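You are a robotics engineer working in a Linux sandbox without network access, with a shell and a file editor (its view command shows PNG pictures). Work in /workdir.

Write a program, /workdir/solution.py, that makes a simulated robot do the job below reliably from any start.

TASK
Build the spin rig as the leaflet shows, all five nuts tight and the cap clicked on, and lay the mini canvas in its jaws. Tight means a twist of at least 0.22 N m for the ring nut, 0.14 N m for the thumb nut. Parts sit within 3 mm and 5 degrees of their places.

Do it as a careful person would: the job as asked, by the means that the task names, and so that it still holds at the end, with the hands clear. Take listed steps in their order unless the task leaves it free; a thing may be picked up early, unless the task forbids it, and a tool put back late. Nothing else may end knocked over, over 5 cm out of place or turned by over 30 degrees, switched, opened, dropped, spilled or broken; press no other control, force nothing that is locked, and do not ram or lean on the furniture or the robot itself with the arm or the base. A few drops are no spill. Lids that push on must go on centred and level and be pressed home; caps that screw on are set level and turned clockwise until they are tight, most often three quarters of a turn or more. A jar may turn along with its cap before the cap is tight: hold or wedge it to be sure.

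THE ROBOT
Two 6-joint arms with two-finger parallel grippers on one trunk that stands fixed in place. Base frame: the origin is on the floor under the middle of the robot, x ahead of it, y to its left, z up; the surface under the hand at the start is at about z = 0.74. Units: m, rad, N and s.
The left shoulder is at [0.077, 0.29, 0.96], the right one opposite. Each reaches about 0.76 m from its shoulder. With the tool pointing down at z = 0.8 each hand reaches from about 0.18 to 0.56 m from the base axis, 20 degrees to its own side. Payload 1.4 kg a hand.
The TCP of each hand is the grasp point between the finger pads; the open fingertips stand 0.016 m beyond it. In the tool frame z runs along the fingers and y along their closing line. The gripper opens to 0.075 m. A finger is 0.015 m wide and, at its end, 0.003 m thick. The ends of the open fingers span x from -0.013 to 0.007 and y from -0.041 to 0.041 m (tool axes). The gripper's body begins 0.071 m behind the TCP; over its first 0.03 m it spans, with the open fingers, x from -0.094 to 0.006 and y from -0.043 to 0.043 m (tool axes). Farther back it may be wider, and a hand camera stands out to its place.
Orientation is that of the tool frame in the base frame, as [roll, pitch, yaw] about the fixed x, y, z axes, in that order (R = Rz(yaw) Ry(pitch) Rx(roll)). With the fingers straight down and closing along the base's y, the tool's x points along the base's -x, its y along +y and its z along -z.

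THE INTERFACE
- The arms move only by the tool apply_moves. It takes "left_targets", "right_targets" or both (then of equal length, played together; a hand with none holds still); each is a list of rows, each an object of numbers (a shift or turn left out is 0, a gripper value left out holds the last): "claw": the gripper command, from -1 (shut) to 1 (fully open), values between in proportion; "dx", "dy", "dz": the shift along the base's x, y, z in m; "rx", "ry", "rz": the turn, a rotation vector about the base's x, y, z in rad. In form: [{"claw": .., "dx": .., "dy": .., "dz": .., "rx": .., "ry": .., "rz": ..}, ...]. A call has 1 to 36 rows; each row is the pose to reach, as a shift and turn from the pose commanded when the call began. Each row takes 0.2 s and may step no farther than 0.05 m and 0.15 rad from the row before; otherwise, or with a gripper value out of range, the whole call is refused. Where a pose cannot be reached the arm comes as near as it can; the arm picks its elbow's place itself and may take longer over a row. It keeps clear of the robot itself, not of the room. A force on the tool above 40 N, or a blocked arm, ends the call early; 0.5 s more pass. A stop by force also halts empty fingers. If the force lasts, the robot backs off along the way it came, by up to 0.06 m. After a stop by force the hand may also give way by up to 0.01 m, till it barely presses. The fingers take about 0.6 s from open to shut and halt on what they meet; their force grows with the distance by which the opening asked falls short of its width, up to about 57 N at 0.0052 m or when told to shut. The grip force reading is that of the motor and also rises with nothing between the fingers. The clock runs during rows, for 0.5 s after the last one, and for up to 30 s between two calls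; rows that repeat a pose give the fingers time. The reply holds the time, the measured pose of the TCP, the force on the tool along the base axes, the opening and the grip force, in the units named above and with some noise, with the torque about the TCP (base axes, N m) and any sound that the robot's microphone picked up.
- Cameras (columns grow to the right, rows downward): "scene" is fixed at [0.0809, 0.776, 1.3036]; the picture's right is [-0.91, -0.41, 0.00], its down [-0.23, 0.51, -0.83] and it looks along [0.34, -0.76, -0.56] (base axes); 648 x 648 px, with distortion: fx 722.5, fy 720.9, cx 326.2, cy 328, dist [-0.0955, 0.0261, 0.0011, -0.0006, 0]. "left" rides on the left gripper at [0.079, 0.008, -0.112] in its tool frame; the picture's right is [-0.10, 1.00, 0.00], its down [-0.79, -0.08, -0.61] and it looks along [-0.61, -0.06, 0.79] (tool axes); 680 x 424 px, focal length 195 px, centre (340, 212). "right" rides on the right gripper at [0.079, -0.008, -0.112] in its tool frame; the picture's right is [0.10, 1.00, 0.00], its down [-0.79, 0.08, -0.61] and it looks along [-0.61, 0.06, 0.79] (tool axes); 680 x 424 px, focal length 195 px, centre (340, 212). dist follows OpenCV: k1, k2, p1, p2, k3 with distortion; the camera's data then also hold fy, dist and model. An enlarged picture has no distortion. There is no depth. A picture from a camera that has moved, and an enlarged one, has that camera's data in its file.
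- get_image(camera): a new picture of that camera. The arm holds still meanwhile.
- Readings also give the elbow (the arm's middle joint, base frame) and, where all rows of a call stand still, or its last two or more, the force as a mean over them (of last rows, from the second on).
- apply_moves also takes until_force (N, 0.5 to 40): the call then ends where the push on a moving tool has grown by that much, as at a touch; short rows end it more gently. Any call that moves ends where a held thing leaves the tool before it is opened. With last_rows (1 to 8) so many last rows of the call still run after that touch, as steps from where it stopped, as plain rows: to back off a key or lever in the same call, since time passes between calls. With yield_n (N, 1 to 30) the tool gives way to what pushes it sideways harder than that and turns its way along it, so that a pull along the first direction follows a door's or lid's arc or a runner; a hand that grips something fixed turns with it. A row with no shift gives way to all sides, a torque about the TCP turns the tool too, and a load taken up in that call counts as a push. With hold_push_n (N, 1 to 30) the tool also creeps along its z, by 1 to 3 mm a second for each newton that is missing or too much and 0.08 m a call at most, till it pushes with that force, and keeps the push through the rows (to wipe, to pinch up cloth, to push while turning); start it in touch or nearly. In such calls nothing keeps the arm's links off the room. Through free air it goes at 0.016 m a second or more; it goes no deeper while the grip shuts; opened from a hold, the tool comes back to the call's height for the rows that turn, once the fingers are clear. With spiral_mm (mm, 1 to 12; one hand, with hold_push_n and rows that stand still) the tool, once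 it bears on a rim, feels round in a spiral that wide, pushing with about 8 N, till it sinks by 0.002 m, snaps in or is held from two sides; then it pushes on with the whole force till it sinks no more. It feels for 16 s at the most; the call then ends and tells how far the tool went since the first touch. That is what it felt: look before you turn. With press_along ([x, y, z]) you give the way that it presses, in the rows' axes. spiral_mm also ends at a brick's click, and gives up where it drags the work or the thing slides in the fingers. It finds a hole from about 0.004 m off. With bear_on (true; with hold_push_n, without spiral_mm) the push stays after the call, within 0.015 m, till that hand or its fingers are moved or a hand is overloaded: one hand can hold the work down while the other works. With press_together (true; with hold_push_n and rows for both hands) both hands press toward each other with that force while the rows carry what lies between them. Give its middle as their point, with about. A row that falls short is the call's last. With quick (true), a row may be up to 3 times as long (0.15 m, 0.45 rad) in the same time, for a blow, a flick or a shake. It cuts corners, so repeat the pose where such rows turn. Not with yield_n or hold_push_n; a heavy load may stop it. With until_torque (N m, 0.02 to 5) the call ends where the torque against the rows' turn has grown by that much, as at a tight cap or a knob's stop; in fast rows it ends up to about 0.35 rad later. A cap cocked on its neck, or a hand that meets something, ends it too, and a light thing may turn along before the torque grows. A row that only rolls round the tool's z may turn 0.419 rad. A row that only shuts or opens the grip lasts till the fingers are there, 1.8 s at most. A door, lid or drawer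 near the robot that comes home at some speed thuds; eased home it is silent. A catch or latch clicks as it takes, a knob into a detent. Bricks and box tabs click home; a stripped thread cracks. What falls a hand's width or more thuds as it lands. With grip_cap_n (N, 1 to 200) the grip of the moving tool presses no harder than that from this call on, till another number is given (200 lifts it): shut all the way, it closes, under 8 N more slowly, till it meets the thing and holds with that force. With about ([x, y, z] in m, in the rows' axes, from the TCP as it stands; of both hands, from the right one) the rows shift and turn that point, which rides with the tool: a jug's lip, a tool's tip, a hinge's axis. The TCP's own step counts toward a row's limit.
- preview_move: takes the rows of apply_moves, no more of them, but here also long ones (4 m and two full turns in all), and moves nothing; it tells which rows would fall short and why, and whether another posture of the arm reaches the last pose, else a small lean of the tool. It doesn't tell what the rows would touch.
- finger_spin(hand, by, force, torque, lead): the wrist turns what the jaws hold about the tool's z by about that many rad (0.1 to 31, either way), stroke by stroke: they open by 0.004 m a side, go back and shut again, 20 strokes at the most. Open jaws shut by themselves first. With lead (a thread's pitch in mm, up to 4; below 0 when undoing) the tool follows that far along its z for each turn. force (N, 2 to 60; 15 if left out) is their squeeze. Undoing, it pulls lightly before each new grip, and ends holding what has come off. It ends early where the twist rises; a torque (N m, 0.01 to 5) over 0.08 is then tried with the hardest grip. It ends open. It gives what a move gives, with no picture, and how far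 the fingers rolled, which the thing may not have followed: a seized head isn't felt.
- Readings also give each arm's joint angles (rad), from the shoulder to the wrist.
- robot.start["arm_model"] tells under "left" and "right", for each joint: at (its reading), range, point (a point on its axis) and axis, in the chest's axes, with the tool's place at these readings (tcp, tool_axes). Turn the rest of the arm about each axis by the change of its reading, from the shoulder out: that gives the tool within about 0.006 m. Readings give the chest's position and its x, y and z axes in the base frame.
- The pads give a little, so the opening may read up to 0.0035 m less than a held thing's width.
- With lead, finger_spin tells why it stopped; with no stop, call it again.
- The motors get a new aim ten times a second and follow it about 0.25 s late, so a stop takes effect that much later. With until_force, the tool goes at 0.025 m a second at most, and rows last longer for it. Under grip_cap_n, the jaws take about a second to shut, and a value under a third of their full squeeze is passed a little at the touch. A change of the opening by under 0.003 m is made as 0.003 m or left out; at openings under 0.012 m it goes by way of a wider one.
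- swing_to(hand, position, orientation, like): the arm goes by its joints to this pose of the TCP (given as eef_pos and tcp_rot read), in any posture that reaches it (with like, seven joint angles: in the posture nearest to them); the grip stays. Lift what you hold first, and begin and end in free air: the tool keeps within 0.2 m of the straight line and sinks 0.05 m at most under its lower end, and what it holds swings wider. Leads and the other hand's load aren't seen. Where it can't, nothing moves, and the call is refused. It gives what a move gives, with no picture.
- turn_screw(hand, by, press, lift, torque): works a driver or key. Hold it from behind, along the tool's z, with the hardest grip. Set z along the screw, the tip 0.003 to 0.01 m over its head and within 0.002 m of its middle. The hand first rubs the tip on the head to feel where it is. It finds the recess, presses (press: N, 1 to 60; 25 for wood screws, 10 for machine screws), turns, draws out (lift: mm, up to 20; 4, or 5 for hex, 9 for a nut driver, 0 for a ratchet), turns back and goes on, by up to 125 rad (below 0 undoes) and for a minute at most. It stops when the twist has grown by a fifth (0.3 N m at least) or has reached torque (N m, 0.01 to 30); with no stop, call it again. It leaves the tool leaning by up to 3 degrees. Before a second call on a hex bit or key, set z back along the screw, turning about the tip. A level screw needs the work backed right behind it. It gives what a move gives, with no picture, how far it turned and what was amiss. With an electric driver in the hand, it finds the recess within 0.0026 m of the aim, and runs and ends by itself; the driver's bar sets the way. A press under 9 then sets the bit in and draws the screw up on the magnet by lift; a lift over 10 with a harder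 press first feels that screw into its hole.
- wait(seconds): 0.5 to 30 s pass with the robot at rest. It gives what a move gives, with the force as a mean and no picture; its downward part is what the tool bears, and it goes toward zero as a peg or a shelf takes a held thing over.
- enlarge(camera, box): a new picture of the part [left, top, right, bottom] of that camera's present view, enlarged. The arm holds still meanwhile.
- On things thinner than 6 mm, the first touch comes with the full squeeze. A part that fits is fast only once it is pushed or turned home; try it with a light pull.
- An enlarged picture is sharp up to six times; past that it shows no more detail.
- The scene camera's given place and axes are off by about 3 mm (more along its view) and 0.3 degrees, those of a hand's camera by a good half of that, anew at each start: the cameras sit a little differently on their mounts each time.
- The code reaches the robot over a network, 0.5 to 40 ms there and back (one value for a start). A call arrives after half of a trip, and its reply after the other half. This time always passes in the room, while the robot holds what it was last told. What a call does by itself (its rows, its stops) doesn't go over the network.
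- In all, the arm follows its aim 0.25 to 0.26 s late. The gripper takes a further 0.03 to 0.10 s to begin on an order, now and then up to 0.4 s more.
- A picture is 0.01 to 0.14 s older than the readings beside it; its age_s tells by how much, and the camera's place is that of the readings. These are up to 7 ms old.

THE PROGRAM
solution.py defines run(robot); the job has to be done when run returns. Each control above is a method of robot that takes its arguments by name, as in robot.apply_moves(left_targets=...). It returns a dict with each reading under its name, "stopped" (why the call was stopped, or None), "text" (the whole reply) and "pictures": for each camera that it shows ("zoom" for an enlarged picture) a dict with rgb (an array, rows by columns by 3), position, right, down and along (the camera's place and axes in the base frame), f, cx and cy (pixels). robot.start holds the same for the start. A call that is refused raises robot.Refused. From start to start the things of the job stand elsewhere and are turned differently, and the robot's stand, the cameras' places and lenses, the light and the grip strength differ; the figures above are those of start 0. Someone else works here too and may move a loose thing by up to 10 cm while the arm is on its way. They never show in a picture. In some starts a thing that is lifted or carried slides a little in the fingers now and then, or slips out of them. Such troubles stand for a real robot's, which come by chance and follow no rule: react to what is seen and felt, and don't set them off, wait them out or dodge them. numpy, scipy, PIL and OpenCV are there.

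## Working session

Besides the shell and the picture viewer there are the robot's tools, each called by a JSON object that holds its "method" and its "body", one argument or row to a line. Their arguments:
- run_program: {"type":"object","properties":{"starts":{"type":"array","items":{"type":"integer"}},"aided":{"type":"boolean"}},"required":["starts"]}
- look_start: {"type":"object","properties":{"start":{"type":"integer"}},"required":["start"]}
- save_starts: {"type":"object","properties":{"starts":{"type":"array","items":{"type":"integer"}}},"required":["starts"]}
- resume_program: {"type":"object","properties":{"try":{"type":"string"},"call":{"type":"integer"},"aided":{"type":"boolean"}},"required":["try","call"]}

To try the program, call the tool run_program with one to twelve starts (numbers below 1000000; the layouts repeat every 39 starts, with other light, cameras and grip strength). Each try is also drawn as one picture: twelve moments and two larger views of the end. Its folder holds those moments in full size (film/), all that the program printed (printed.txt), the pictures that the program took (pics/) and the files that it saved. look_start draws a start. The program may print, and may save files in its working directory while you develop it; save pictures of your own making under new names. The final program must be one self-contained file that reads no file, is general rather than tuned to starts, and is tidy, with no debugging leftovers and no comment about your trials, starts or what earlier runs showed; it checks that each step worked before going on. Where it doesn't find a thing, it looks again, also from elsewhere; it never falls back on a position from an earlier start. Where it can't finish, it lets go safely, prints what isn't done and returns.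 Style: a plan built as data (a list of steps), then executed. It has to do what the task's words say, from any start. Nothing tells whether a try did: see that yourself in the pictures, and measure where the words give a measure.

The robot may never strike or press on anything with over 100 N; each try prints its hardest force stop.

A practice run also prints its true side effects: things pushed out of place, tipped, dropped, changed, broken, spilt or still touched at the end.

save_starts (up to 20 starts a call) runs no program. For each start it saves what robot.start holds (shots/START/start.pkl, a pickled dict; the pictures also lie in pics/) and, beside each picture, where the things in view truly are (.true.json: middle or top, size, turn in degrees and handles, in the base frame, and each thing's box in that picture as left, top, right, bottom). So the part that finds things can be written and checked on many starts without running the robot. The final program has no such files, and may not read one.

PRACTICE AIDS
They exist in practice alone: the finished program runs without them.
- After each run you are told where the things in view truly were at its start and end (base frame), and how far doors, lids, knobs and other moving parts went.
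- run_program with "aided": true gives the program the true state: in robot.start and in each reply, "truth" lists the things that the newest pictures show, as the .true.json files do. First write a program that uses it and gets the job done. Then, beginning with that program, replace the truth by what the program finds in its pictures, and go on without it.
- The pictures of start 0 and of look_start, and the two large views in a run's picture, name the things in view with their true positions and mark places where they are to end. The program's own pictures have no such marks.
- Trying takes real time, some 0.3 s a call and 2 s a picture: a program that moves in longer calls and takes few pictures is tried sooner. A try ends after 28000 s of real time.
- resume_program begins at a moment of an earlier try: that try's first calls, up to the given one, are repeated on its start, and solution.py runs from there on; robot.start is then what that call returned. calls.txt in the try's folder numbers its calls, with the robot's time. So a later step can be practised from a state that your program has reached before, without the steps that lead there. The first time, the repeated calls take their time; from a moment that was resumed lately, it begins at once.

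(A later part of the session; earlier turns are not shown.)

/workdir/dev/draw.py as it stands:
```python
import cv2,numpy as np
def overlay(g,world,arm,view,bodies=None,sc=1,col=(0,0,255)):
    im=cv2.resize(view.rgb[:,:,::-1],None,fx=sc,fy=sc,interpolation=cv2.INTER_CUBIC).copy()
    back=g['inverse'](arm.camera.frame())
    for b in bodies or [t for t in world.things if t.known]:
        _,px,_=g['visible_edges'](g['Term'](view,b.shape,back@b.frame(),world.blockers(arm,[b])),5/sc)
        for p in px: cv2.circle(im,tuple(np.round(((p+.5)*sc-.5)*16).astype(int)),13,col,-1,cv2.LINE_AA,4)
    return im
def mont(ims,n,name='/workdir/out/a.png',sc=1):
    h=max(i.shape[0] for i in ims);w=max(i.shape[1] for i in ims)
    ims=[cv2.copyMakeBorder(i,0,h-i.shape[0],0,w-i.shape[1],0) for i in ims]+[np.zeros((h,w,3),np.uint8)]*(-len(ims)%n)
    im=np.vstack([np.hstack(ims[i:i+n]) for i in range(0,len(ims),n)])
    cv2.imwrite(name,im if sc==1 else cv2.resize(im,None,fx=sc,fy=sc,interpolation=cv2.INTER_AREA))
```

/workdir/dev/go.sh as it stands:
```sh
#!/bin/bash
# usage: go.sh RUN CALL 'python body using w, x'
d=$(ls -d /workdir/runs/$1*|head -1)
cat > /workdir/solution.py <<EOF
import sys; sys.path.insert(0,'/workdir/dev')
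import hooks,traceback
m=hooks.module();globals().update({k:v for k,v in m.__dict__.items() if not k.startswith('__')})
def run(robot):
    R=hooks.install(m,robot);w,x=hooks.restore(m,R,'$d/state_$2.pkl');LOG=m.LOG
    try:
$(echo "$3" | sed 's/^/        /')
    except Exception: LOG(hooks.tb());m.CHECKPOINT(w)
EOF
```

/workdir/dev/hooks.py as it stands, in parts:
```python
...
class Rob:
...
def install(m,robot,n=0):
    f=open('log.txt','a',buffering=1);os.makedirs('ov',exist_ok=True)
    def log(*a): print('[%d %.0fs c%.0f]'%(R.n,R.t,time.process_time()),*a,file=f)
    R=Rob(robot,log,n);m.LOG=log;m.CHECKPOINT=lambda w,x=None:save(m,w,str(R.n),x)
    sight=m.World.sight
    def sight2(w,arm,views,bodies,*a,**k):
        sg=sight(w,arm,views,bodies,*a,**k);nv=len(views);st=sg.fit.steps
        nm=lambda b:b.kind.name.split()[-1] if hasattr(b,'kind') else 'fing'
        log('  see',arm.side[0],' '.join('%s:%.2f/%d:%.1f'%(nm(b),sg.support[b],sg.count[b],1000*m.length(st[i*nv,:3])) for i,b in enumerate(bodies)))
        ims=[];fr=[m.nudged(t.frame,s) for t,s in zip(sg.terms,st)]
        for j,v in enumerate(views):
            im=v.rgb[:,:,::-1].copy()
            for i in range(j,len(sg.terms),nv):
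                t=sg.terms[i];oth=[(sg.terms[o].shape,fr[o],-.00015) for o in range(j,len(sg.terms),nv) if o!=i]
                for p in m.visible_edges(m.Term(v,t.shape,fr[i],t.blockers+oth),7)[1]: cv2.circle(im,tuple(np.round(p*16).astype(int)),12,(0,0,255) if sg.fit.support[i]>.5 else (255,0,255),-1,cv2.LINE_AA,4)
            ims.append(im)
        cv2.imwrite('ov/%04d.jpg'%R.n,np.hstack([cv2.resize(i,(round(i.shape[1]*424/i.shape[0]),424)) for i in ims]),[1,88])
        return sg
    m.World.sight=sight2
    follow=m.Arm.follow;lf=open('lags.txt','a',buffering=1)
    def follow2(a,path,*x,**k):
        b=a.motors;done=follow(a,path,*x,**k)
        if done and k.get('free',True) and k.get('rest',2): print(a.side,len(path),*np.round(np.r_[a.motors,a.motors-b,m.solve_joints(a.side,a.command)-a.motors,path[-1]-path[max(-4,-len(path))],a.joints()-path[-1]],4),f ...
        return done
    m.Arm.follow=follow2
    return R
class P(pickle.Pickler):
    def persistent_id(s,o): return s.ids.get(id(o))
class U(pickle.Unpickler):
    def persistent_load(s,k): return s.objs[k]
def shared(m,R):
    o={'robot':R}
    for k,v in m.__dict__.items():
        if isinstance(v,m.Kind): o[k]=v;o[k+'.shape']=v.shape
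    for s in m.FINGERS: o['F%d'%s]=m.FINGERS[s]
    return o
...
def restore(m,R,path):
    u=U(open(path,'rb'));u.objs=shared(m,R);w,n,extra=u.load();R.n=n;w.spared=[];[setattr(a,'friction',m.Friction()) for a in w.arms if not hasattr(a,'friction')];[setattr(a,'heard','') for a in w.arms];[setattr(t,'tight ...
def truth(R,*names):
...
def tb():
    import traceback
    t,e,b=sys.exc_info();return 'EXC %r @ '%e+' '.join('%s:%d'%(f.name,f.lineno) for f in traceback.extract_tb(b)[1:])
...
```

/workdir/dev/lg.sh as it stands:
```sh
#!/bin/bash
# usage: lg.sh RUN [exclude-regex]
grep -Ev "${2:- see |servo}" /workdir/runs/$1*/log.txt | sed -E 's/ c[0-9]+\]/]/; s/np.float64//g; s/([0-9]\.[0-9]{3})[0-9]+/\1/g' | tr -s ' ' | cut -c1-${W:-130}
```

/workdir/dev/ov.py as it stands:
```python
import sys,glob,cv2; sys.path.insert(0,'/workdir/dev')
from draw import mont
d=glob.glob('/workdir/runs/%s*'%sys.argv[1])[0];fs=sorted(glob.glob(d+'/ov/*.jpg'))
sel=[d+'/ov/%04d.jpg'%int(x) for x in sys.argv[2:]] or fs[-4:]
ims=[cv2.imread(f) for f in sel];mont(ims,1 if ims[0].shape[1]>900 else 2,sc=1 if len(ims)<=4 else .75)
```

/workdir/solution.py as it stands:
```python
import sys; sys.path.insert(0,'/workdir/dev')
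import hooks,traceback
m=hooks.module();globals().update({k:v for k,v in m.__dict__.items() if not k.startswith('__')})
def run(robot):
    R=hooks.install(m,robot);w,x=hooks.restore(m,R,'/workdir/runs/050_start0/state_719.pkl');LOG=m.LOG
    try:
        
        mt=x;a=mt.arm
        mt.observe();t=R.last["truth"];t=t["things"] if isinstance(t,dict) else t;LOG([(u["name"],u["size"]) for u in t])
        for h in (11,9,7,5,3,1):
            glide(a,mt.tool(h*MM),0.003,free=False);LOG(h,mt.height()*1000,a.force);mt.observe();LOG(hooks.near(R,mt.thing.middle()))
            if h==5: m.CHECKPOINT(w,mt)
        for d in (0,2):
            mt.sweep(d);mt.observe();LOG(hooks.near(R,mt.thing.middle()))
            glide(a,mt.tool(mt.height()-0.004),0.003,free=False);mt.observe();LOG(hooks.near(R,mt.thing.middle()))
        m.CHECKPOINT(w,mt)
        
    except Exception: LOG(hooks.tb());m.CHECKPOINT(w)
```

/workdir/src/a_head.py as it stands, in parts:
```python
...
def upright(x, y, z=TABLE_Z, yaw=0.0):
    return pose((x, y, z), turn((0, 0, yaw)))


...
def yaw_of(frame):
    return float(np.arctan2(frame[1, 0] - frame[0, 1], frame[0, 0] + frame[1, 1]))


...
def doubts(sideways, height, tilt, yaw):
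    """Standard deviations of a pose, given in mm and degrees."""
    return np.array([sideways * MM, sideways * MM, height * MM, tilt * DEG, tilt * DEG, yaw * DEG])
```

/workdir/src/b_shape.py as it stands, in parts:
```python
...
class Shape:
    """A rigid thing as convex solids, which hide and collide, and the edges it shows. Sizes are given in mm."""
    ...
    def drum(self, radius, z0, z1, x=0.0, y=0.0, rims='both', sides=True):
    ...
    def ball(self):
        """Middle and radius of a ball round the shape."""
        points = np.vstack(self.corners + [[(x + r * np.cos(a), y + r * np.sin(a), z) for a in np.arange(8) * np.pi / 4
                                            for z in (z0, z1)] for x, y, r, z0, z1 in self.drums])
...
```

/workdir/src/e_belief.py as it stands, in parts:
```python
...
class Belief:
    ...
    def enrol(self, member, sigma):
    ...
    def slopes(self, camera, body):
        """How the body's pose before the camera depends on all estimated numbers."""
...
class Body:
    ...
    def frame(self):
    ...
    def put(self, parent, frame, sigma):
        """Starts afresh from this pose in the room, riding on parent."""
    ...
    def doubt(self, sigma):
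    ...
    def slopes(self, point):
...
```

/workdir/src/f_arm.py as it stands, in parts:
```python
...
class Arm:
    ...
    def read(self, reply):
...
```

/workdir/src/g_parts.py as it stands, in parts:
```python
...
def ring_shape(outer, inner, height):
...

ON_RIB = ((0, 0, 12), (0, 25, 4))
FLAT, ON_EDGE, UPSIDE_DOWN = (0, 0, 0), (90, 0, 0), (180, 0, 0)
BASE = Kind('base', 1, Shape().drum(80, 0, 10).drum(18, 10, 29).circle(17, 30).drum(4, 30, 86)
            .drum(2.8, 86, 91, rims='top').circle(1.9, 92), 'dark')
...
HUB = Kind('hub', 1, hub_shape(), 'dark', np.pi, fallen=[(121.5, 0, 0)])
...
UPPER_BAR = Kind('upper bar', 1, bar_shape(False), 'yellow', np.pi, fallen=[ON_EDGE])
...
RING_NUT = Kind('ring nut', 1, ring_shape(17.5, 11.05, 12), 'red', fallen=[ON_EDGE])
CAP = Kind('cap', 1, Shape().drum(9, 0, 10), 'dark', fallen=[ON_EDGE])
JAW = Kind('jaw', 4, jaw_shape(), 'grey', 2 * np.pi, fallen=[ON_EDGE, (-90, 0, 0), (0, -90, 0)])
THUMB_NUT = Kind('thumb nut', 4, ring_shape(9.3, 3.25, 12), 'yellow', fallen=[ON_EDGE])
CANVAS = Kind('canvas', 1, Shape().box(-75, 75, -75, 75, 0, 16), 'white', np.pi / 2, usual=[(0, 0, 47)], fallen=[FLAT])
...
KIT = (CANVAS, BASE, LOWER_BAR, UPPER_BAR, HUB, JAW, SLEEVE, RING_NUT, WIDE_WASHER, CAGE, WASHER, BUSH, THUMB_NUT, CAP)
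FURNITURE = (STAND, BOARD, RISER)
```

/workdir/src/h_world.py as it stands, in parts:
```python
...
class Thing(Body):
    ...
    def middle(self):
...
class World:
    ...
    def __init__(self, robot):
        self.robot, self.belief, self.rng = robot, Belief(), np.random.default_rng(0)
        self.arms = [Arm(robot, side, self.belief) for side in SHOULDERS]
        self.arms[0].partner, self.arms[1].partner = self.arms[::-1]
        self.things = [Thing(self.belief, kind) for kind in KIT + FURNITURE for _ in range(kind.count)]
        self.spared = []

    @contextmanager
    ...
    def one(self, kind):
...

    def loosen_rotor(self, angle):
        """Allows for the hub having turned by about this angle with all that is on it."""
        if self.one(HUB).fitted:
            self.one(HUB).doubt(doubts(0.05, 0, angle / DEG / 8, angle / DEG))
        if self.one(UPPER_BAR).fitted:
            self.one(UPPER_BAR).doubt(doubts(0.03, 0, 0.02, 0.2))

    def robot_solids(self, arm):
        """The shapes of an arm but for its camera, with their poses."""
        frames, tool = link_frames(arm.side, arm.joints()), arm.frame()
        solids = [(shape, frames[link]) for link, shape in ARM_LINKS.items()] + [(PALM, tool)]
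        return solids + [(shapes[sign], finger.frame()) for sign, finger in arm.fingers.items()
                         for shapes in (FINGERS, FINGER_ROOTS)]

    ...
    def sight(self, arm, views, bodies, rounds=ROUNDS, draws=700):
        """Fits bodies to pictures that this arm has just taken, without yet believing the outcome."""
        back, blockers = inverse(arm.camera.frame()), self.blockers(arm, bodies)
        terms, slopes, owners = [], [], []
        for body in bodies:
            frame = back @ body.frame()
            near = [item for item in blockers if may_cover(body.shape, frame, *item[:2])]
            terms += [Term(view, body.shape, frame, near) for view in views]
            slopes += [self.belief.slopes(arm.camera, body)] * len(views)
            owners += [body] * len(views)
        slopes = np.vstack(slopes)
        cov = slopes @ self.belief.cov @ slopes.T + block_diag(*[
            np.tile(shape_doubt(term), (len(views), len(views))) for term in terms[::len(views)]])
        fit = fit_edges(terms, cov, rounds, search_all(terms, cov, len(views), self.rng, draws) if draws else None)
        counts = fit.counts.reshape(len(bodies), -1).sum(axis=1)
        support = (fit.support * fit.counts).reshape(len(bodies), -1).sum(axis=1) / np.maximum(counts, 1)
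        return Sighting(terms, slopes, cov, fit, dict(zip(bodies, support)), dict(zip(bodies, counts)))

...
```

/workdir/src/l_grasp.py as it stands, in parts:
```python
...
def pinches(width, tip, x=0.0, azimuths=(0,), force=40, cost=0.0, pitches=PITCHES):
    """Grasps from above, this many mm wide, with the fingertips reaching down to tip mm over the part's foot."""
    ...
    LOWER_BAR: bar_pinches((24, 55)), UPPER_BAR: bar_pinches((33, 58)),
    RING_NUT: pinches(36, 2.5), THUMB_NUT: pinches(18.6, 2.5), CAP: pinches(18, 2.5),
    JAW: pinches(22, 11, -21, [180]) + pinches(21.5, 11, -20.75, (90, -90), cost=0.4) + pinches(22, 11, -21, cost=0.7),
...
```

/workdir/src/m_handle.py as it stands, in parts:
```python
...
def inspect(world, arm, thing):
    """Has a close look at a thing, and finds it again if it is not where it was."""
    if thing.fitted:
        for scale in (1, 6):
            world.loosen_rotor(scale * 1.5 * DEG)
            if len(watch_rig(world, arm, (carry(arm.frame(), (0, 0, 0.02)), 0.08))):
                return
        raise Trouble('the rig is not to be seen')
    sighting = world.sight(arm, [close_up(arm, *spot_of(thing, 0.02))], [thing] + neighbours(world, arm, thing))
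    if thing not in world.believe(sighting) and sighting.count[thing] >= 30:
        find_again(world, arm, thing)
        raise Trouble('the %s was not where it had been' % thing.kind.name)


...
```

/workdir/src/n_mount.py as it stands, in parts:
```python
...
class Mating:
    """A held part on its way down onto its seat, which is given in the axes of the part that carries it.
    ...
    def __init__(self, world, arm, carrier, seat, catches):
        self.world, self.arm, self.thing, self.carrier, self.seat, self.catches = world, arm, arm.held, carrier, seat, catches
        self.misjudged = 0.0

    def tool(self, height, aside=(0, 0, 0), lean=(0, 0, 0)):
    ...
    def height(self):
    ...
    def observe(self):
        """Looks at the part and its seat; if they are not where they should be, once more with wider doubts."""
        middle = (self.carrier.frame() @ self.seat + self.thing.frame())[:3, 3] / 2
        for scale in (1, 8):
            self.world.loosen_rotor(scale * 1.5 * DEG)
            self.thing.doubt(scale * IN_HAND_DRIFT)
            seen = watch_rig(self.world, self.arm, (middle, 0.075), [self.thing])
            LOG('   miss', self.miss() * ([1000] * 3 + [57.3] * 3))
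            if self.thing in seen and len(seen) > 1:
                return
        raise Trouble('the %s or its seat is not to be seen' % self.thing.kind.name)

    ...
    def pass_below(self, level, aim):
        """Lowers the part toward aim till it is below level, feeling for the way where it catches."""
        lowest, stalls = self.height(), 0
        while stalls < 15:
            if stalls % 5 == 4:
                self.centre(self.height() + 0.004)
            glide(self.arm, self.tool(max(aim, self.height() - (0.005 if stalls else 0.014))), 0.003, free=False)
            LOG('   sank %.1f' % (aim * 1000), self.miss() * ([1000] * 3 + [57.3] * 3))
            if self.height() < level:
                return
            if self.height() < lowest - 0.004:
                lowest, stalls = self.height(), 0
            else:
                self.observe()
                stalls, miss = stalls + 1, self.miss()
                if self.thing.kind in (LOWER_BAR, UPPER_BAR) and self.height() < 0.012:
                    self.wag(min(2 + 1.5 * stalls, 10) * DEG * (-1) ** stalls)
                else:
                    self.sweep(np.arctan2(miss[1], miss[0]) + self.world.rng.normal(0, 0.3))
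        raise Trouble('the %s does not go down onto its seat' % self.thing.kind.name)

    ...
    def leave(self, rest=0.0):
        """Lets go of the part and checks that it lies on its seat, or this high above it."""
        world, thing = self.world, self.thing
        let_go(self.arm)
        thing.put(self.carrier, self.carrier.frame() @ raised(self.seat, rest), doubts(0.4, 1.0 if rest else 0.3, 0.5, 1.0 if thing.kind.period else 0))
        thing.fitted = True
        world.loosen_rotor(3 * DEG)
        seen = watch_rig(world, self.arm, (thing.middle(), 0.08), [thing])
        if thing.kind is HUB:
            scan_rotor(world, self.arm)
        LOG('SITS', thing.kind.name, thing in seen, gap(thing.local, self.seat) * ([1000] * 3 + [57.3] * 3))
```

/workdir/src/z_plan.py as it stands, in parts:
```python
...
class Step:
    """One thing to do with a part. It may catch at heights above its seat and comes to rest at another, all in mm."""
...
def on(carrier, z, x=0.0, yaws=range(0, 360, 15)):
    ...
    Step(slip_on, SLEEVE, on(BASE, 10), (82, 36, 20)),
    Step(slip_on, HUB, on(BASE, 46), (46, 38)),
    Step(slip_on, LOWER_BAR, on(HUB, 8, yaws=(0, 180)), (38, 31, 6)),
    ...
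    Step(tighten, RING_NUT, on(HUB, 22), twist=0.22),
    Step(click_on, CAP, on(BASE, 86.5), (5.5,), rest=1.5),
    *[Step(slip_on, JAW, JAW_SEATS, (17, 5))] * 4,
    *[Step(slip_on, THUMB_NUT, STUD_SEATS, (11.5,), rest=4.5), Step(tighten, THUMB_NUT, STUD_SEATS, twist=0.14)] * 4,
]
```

```bash
cd /workdir && python - <<'E'
p='src/e_belief.py';s=open(p).read()
s+='''

class Gauge:
    """The share by which all things of one shape look farther off than they are, because their outline looks smaller."""

    def __init__(self, belief, shape):
        self.share = 0.0
        belief.enrol(self, [0.2 * MM / shape.ball[1]])

    def correct(self, change):
        self.share += change[0]
'''
open(p,'w').write(s)
p='src/h_world.py';s=open(p).read()
s=s.replace("""        self.spared = []
""","""        self.gauges = {kind.shape: Gauge(self.belief, kind.shape) for kind in KIT + FURNITURE}
        self.spared = []
""")
s=s.replace("""            frame = back @ body.frame()
            near""","""            frame, slope = back @ body.frame(), self.belief.slopes(arm.camera, body)
            if body.shape in self.gauges:
                slope[:3, self.gauges[body.shape].slot] = frame[:3, 3:]
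                frame[:3, 3] *= 1 + self.gauges[body.shape].share
            near""")
s=s.replace("slopes += [self.belief.slopes(arm.camera, body)] * len(views)","slopes += [slope] * len(views)")
s=s.replace("        terms, slopes, owners = [], [], []","        terms, slopes = [], []").replace("            owners += [body] * len(views)\n","")
a=s.index("    def loosen_rotor");b=s.index("    def robot_solids")
s=s[:a]+'''    def loosen_rotor(self, yaw, tilt=0.2):
        """Allows for the hub having turned and rocked by about so many degrees, with all that is on it."""
        if self.one(HUB).fitted:
            self.one(HUB).doubt(doubts(0.3 * tilt, 0.2 * tilt, tilt, yaw))
        if self.one(UPPER_BAR).fitted:
            self.one(UPPER_BAR).doubt(doubts(0.03, 0, 0.02, 0.2))

    def settle_rotor(self):
        """Takes the rotor to stand level on its bearing, as it does when no hand bears on it."""
        hub, base = self.one(HUB), self.one(BASE)
        if hub.fitted:
            hub.put(base, base.frame() @ upright(0, 0, HUB_SEAT * MM, yaw_of(hub.local)), doubts(0.4, 0.2, 0.4, 3))

'''+s[b:]
open(p,'w').write(s)
p='src/g_parts.py';s=open(p).read()
s=s.replace("Shape().drum(9, 0, 10), 'dark'","Shape().drum(9, 0, 11), 'dark'").replace("ring_shape(9.3, 3.25, 12)","ring_shape(9.3, 3.25, 11)")
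s=s.replace("ON_RIB = ","HUB_SEAT = 46\nON_RIB = ")
open(p,'w').write(s)
p='src/l_grasp.py';s=open(p).read()
s=s.replace("THUMB_NUT: pinches(18.6, 2.5)","THUMB_NUT: pinches(19.6, 2.5)")
open(p,'w').write(s)
p='src/q_screw.py';s=open(p).read()
s=s.replace("pinches(18.6,","pinches(19.6,")
open(p,'w').write(s)
p='src/m_handle.py';s=open(p).read()
s=s.replace("world.loosen_rotor(scale * 1.5 * DEG)","world.loosen_rotor(1.5 * scale, 0.2 * scale)")
open(p,'w').write(s)
p='src/o_rotor.py';s=open(p).read()
s=s.replace("world.loosen_rotor(3 * DEG)","world.settle_rotor()")
open(p,'w').write(s)
p='src/n_mount.py';s=open(p).read()
s=s.replace("world.loosen_rotor(3 * DEG)","world.settle_rotor()")
s=s.replace("self.world.loosen_rotor(scale * 1.5 * DEG)","self.world.loosen_rotor(1.5 * scale, 1.5 if self.rocks and self.height() < self.catches[0] + 0.002 else 0.2 * scale)")
s=s.replace("        self.misjudged = 0.0\n","        self.misjudged, self.rocks = 0.0, arm.held.kind in (JAW, THUMB_NUT, CANVAS)\n")
s=s.replace("""            if self.height() < level:
                return
""","""            if self.rocks:
                self.observe()
            if self.height() < level:
                return
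""")
s=s.replace("""                self.observe()
                stalls, miss""","""                if not self.rocks:
                    self.observe()
                stalls, miss""")
open(p,'w').write(s)
p='src/z_plan.py';s=open(p).read()
s=s.replace("Step(click_on, CAP, on(BASE, 86.5), (5.5,), rest=1.5)","Step(click_on, CAP, on(BASE, 86), (6,), rest=1.5)").replace("(11.5,), rest=4.5)","(11.5,), rest=7)").replace("HUB, on(BASE, 46)","HUB, on(BASE, HUB_SEAT)")
open(p,'w').write(s)
p='dev/hooks.py';s=open(p).read()
s=s.replace("R.n=n;w.spared=[];","R.n=n;w.spared=[];w.gauges=getattr(w,'gauges',None) or {k.shape:m.Gauge(w.belief,k.shape) for k in m.KIT+m.FURNITURE};")
s=s.replace("""    m.Arm.follow=follow2
""","""    m.Arm.follow=follow2
    obs=m.Mating.observe
    def obs2(mt):
        obs(mt);t=R.last.get('truth') or []
        if isinstance(t,dict): t=t['things']
        b=mt.world.one(m.BASE);tb=[x for x in t if x['name']=='round rig base']
        if tb: R.tb=np.array(tb[0]['centre'])
        if t and 'tb' in R.__dict__:
            p=mt.thing.middle()-b.middle()+R.tb;x=min(t,key=lambda x:np.linalg.norm(x['centre']-p));log('    bias',mt.thing.kind.name,(p-x['centre'])*1000,'tilt',x['tilt'],'gauge %.3f'%mt.world.gauges[mt.thing.shape].share)
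    m.Mating.observe=obs2
""")
open(p,'w').write(s)
E
dev/go.sh 049 700 '
for s in PLAN[16:18]:
    s.action(w,s);LOG(hooks.truth(R,"thumb","hub"));m.CHECKPOINT(w)
    st=m.stroke
    def st2(win,nut,tw):
        r=st(win,nut,tw);LOG(hooks.near(R,nut.middle()));return r
    m.stroke=st2
'
```

```text
(no output)
```

{"method": "resume_program", "body": {
  "try": "049_start0",
  "call": 700,
  "aided": true
}}

```text
start 0: the program ran to its end; ended at 1400 s after 217 calls; force stops 0; side effects: none; picture: runs/052_start0/film.png
truly, at the start (base frame, m): round rig base middle [0.348, 0.043, 0.786], turned -86.0 degrees; bearing washer middle [0.2, -0.21, 0.754], turned 88.0 degrees; bearing washer middle [0.182, -0.314, 0.754], turned 91.0 degrees; ball cage middle [0.198, -0.262, 0.755], turned 88.0 degrees; splash sleeve middle [0.475, -0.167, 0.757], turned -113.0 degrees; bronze bush middle [0.322, -0.219, 0.759], turned -28.0 degrees; rig hub middle [0.364, -0.298, 0.76], turned -64.0 degrees; lower cross bar middle [0.298, 0.187, 0.753], turned -5.0 degrees; upper cross bar middle [0.357, 0.268, 0.753], turned 5.0 degrees; wide clamp washer middle [0.194, -0.368, 0.754], turned 88.0 degrees; canvas jaw middle [0.354, -0.099, 0.76], turned -158.0 degrees; canvas jaw middle [0.198, -0.091, 0.76], turned -177.0 degrees; canvas jaw middle [0.498, -0.043, 0.76], turned -104.0 degrees; canvas jaw middle [0.327, -0.42, 0.76], turned 8.0 degrees; mini canvas middle [0.57, 0.267, 0.795], turned -110.0 degrees; ring nut middle [0.478, -0.4, 0.746], turned 48.0 degrees
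truly, at the end (base frame, m): round rig base middle [0.348, 0.043, 0.786], turned -86.0 degrees; splash sleeve middle [0.348, 0.044, 0.768], turned -54.0 degrees; rig hub middle [0.348, 0.043, 0.806], turned 66.0 degrees; lower cross bar middle [0.348, 0.042, 0.807], turned -113.0 degrees; upper cross bar middle [0.348, 0.042, 0.807], turned -24.0 degrees; wide clamp washer middle [0.348, 0.042, 0.806], turned 82.0 degrees; canvas jaw middle [0.312, -0.042, 0.824], turned -113.0 degrees; canvas jaw middle [0.384, 0.128, 0.824], turned 69.0 degrees; canvas jaw middle [0.432, 0.004, 0.824], turned -22.0 degrees; canvas jaw middle [0.264, 0.081, 0.824], turned 158.0 degrees; mini canvas middle [0.57, 0.267, 0.795], turned -110.0 degrees; ring nut middle [0.348, 0.043, 0.814], turned 139.0 degrees; spindle cap middle [0.348, 0.043, 0.832], turned 109.0 degrees; thumb nut middle [0.278, 0.369, 0.745], turned 96.0 degrees; thumb nut middle [0.392, 0.147, 0.815], turned -79.0 degrees; thumb nut middle [0.478, 0.393, 0.745], turned -116.0 degrees
```

```bash
cd /workdir && W=200 dev/lg.sh 052 ' see |servo' | head -90
```

```text
[700 0s] direct 0.843 0.0
[700 0s] approach thumb nut left cost 0.84 0
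[711 1018s] shut 18.9 of 19.6
[713 1020s] in hand [-1.1 0. -1.3 -0.4 1. -0. ]
[713 1020s] place cost 0.305
[717 1026s] miss [-1.4 1.3 26.4 0.2 -0.3 0.3]
[717 1026s] bias thumb nut [1.1 0.7 1.2] tilt 1 gauge 0.010
[719 1028s] miss [ 0.3 0.4 15.2 -0. -0.2 0.3]
[719 1028s] bias thumb nut [ 0.9 -0.2 0.8] tilt 1 gauge 0.010
[719 1028s] SAVED 719
[720 1029s] sank 6.9 [-0.1 0.2 7.1 -0.1 -0.1 0.2]
[721 1029s] miss [-0.3 0.3 7. -0.6 -0. 0.2]
[721 1029s] bias thumb nut [ 1.5 -0.2 0.7] tilt 0 gauge 0.010
[722 1031s] sank 5.0 [ 0.5 0.2 6.2 -0.3 0.2 0.3]
[723 1031s] miss [-0.2 0.3 6.7 -0.5 -0.1 0.2]
[723 1031s] bias thumb nut [ 1. -0.3 0. ] tilt 0 gauge 0.010
[726 1034s] SITS thumb nut True [ 0.2 0.4 7. -0. 0. 0. ]
[726 1034s] TRUE rig hub [348. 44. 806.] yaw 76.0 tilt 0; thumb nut [278. 369. 745.] yaw 96.0 tilt 0; thumb nut [173. 10. 745.] yaw -97.0 tilt 0; thumb nut [372. 154. 821.] yaw -68.0 tilt 0
[726 1034s] SAVED 726
[726 1034s] spin 0 2.072 0.0
[733 1045s] SAVED 733
[734 1046s] shut 18.4 of 19.6
[735 1053s] stroke 120 of 120 Tz 0.06 0.079
[735 1053s] TRUE jaw [368 133 823] y78 t1; nut [372 154 820] y172 t1
[737 1054s] nut height 6.524 False
[740 1062s] shut 18.4 of 19.6
[741 1070s] stroke 120 of 120 Tz 0.07 0.079
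[741 1070s] TRUE jaw [367 132 823] y79 t1; nut [371 153 819] y52 t1
[743 1071s] nut height 6.066 False
[750 1081s] shut 18.4 of 19.6
[751 1088s] stroke 120 of 120 Tz 0.08 0.085
[751 1088s] TRUE jaw [367 133 823] y79 t1; nut [371 153 819] y-67 t1
[753 1089s] nut height 5.567 False
[758 1098s] shut 18.4 of 19.6
[759 1106s] stroke 120 of 120 Tz 0.09 0.080
[759 1106s] TRUE jaw [366 133 822] y80 t1; nut [371 153 818] y174 t1
[761 1108s] nut height 5.192 False
[768 1118s] shut 18.4 of 19.6
[769 1125s] stroke 119 of 120 Tz 0.06 0.078
[769 1125s] TRUE jaw [365 134 823] y80 t1; nut [369 154 818] y55 t1
[771 1126s] nut height 5.003 False
[776 1135s] shut 18.4 of 19.6
[777 1143s] stroke 120 of 120 Tz 0.07 0.081
[777 1143s] TRUE jaw [364 134 822] y81 t2; nut [368 155 817] y-64 t2
[779 1144s] nut height 4.682 False
[786 1154s] shut 18.4 of 19.6
[787 1163s] stroke 119 of 120 Tz 0.08 0.085
[787 1163s] TRUE jaw [363 134 822] y82 t1; nut [366 155 817] y176 t2
[789 1164s] nut height 4.374 False
[794 1173s] shut 18.4 of 19.6
[795 1182s] stroke 119 of 120 Tz 0.07 0.080
[795 1182s] TRUE jaw [362 134 822] y83 t1; nut [365 155 816] y56 t2
[797 1183s] nut height 3.967 False
[804 1193s] shut 18.4 of 19.6
[805 1200s] stroke 120 of 120 Tz 0.03 0.081
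[805 1200s] TRUE jaw [360 135 821] y84 t2; nut [363 155 815] y-64 t2
[807 1202s] nut height 3.659 False
[812 1210s] shut 18.4 of 19.6
[813 1219s] stroke 119 of 120 Tz 0.06 0.082
[813 1219s] TRUE jaw [359 135 821] y84 t2; nut [362 155 815] y177 t2
[815 1220s] nut height 3.215 False
[822 1230s] shut 18.4 of 19.6
[823 1236s] stroke 119 of 120 Tz 0.09 0.082
[823 1236s] TRUE jaw [359 136 821] y86 t2; nut [361 155 814] y57 t3
[825 1237s] nut height 2.442 False
[830 1246s] shut 18.4 of 19.6
[831 1255s] stroke 119 of 120 Tz 0.04 0.093
[831 1255s] TRUE jaw [358 136 821] y87 t2; nut [359 156 813] y-64 t2
[833 1256s] nut height 2.129 False
[838 1265s] shut 18.4 of 19.6
[839 1273s] stroke 120 of 120 Tz 0.08 0.090
[839 1273s] TRUE jaw [357 136 821] y88 t2; nut [359 156 813] y176 t3
[841 1274s] nut height 1.848 False
[848 1284s] shut 18.4 of 19.6
[849 1292s] stroke 120 of 120 Tz 0.1 0.089
[849 1292s] TRUE jaw [355 136 820] y89 t3; nut [357 156 812] y55 t3
[851 1293s] nut height 1.509 False
[860 1304s] shut 18.3 of 19.6
[861 1312s] stroke 119 of 120 Tz 0.07 0.091
[861 1312s] TRUE jaw [355 136 821] y89 t3; nut [356 156 812] y-65 t3
[863 1313s] nut height 1.137 False
[872 1324s] shut 18.4 of 19.6
[873 1333s] stroke 119 of 120 Tz 0.09 0.089
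[873 1333s] TRUE jaw [354 136 820] y90 t3; nut [355 156 811] y176 t3
[875 1334s] nut height 0.270 False
[884 1346s] shut 18.4 of 19.6
[885 1355s] stroke 120 of 120 Tz 0.08 0.087
[885 1355s] TRUE jaw [354 136 821] y89 t2; nut [355 156 812] y57 t2
[887 1356s] nut height 0.444 False
[896 1367s] shut 18.3 of 19.6
```

```bash
cd /workdir && W=200 dev/lg.sh 052 ' see |servo' | tail -n +90 | awk '/twist/{printf "%s ", $NF; next} {print}'; grep servo runs/052*/log.txt | sed -n '20,32p' | cut -c1-80
```

```text
[896 1367s] shut 18.3 of 19.6
[897 1377s] stroke 118 of 120 Tz 0.25 0.091
[897 1377s] TRUE jaw [358 136 820] y86 t3; nut [360 155 810] y-63 t3
[899 1378s] nut height -0.401 False
[908 1389s] shut 21.3 of 19.6
[909 1393s] ! apply_moves {'until_torque': 0.1} stopped in row 9 (left hand): the torque grew by the amount asked; the commanded pose is now the measured one
[909 1393s] stroke 27 of 120 Tz -0.03 0.094
0.2 0.3 0.47 [913 1397s] TRUE jaw [383 128 825] y69 t3; nut [392 147 817] y-80 t3
[916 1398s] nut height -0.740 True
[917 1400s] TRUE rig hub [348. 43. 806.] yaw 66.0 tilt 0; thumb nut [278. 369. 745.] yaw 96.0 tilt 0; thumb nut [173. 10. 745.] yaw -97.0 tilt 0; thumb nut [392. 147. 815.] yaw -79.0 tilt 0
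[917 1400s] SAVED 917
[791 1170s c14]   servo [-0.6  1.4  2.2] tilt 0.8
[793 1172s c14]   servo [-0.  -0.8 -0.4] tilt 0.3
[799 1189s c15]   servo [0.8 2.3 2.4] tilt 1.0
[801 1190s c15]   servo [-0.1  1.5 -0.4] tilt 0.5
[803 1192s c15]   servo [-0.6  0.2  0. ] tilt 0.2
[809 1208s c16]   servo [0.8 0.5 2.8] tilt 0.6
[811 1209s c16]   servo [1.3 0.1 1.2] tilt 0.1
[817 1226s c17]   servo [1.5 1.9 3.1] tilt 0.6
[819 1228s c17]   servo [-1.6  1.5 -1. ] tilt 0.6
[821 1229s c17]   servo [-0.4  0.4 -0.8] tilt 0.2
[827 1244s c18]   servo [0.4 0.3 2.3] tilt 0.9
[829 1245s c18]   servo [-0.4  0.8 -1. ] tilt 0.5
[835 1262s c18]   servo [1.9 3.3 1.7] tilt 1.0
```

```bash
cd /workdir
dev/go.sh 052 917 '
nut=[t for t in w.all(THUMB_NUT) if t.fitted][0];a=w.arms[0]
m.SPIN_GRASPS[THUMB_NUT]=pinches(19.6,4.5,force=55)[0]
win=best_window(w,a,nut);reach_round(w,a,nut,win.grasp);shut_on(a,nut,55)
axis=nut.frame();held=inverse(axis)@a.frame();y0=yaw_of(a.frame()@pose(rotation=turn((0,np.pi,0))))
for ang in np.arange(2,40,2):
    a.follow(a.joints_for(axis@upright(0,0,0,-ang*DEG)@held)[None],rest=1,free=False)
    LOG(ang,"%.1f"%((yaw_of(a.frame()@pose(rotation=turn((0,np.pi,0))))-y0)/DEG),a.torque[2],a.force,a.opening,hooks.near(R,nut.middle(),.01),hooks.truth(R,"lower")[-18:],a.heard)
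    if a.heard or a.torque[2]>0.85: break
let_go(a)
cv=w.one(CANVAS)
for z,tl in ((.80,1.35),(.79,1.45)):
  best=None
  for h in range(-60,100,15):
    for fl in (90,-90):
      t=backed(hand_pose((*cv.middle()[:2],z-0.01),h*DEG,tl)@upright(0,0,0,fl*DEG),0.14)@pose((-0.04,0,0));j=a.joints_for(t)
      if a.leeway(j)>0.03 and room_on_way(w,a,j[None])[0]>0.004: best=j
  if best is not None: travel(w,a,best);take_bearings(w,a,a.picture());watch(w,a,[cv,w.one(RISER)],[spot_of(cv)]);LOG(a.camera.frame()[:3,3]*1000)
'
```

```text
(no output)
```

{"method": "resume_program", "body": {
  "try": "052_start0",
  "call": 917,
  "aided": true
}}

```text
start 0: the program ran to its end; ended at 1438 s after 38 calls; force stops 0; side effects: none; picture: runs/053_start0/film.png
truly, at the start (base frame, m): round rig base middle [0.348, 0.043, 0.786], turned -86.0 degrees; bearing washer middle [0.2, -0.21, 0.754], turned 88.0 degrees; bearing washer middle [0.182, -0.314, 0.754], turned 91.0 degrees; ball cage middle [0.198, -0.262, 0.755], turned 88.0 degrees; splash sleeve middle [0.475, -0.167, 0.757], turned -113.0 degrees; bronze bush middle [0.322, -0.219, 0.759], turned -28.0 degrees; rig hub middle [0.364, -0.298, 0.76], turned -64.0 degrees; lower cross bar middle [0.298, 0.187, 0.753], turned -5.0 degrees; upper cross bar middle [0.357, 0.268, 0.753], turned 5.0 degrees; wide clamp washer middle [0.194, -0.368, 0.754], turned 88.0 degrees; canvas jaw middle [0.354, -0.099, 0.76], turned -158.0 degrees; canvas jaw middle [0.198, -0.091, 0.76], turned -177.0 degrees; canvas jaw middle [0.498, -0.043, 0.76], turned -104.0 degrees; canvas jaw middle [0.327, -0.42, 0.76], turned 8.0 degrees; mini canvas middle [0.57, 0.267, 0.795], turned -110.0 degrees; ring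 nut middle [0.478, -0.4, 0.746], turned 48.0 degrees
truly, at the end (base frame, m): round rig base middle [0.348, 0.043, 0.786], turned -86.0 degrees; lower cross bar middle [0.348, 0.043, 0.807], turned -117.0 degrees; upper cross bar middle [0.348, 0.043, 0.807], turned -28.0 degrees; canvas jaw middle [0.307, -0.04, 0.824], turned -118.0 degrees; canvas jaw middle [0.43, -0.002, 0.824], turned -26.0 degrees; mini canvas middle [0.57, 0.267, 0.795], turned -110.0 degrees; thumb nut middle [0.278, 0.369, 0.745], turned 96.0 degrees; thumb nut middle [0.478, 0.393, 0.745], turned -116.0 degrees; drying block middle [0.57, 0.267, 0.77], turned 67.0 degrees
```

```bash
cd /workdir && W=200 dev/lg.sh 053 ' see |servo' | head -50; python dev/ov.py 053
```

```text
[928 1410s] shut 18.4 of 19.6
[929 1411s] 2 -1.3 0.09 [-4.3 1.4 0.2] 0.018 TRUE nut [394 146 815] y-81 t0 yaw -114.0 tilt 0 
[930 1412s] 4 -2.3 0.23 [-4.7 0.6 0.3] 0.018 TRUE nut [395 145 815] y-82 t1 yaw -115.0 tilt 1 
[931 1413s] 6 -4.3 0.27 [-3.8 0. 1.3] 0.018 TRUE nut [398 144 816] y-84 t1 yaw -117.0 tilt 1 
[932 1414s] 8 -5.8 0.31 [-2.4 -0.9 1.3] 0.018 TRUE nut [399 143 816] y-85 t2 yaw -118.0 tilt 2 
[933 1415s] 10 -7.8 0.31 [-4.1 -0.5 -0.7] 0.018 TRUE nut [401 142 816] y-87 t2 yaw -119.0 tilt 2 
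[934 1416s] 12 -9.5 0.33 [-4.4 -0.9 -0.4] 0.018 TRUE nut [401 142 816] y-89 t2 yaw -119.0 tilt 2 
[935 1417s] 14 -11.8 0.3 [-4.7 -0.5 -0.3] 0.018 TRUE nut [404 141 816] y-91 t3 yaw -120.0 tilt 3 
[936 1418s] 16 -13.1 0.4 [-1.3 -1.1 1.7] 0.018 TRUE nut [404 141 816] y-92 t3 yaw -120.0 tilt 3 
[937 1418s] 18 -14.8 0.45 [-3.3 -0.1 -0.1] 0.018 TRUE yaw -121.0 tilt 3 
[938 1420s] 20 -16.4 0.46 [-0.1 -2.7 -0.6] 0.018 TRUE yaw -121.0 tilt 3 
[939 1420s] 22 -18.5 0.51 [-2.7 0. -0.4] 0.018 TRUE yaw -122.0 tilt 3 
[940 1421s] 24 -20.1 0.52 [ 0. -1.1 0.9] 0.018 TRUE yaw -122.0 tilt 3 
[941 1422s] 26 -21.9 0.58 [-2.9 -0.5 -0.4] 0.018 TRUE yaw -122.0 tilt 3 
[942 1423s] 28 -23.8 0.55 [-1.7 0.3 0.1] 0.018 TRUE yaw -122.0 tilt 3 
[943 1424s] 30 -25.8 0.57 [-3.4 -0.6 0.6] 0.018 TRUE yaw -123.0 tilt 3 
[944 1425s] 32 -27.6 0.57 [-2.2 -0.5 1.5] 0.018 TRUE yaw -123.0 tilt 3 
[945 1426s] 34 -29.8 0.53 [-2.4 0.5 0.5] 0.018 TRUE yaw -124.0 tilt 3 
[946 1427s] 36 -31.7 0.5 [-1. -0.3 1.3] 0.018 TRUE yaw -123.0 tilt 3 
[947 1428s] 38 -34.2 0.44 [-2. 1.1 0.4] 0.018 TRUE yaw -123.0 tilt 3 
[952 1437s] [341.6 353.8 838.5]
[955 1438s] [335.9 354.5 801.2]
```

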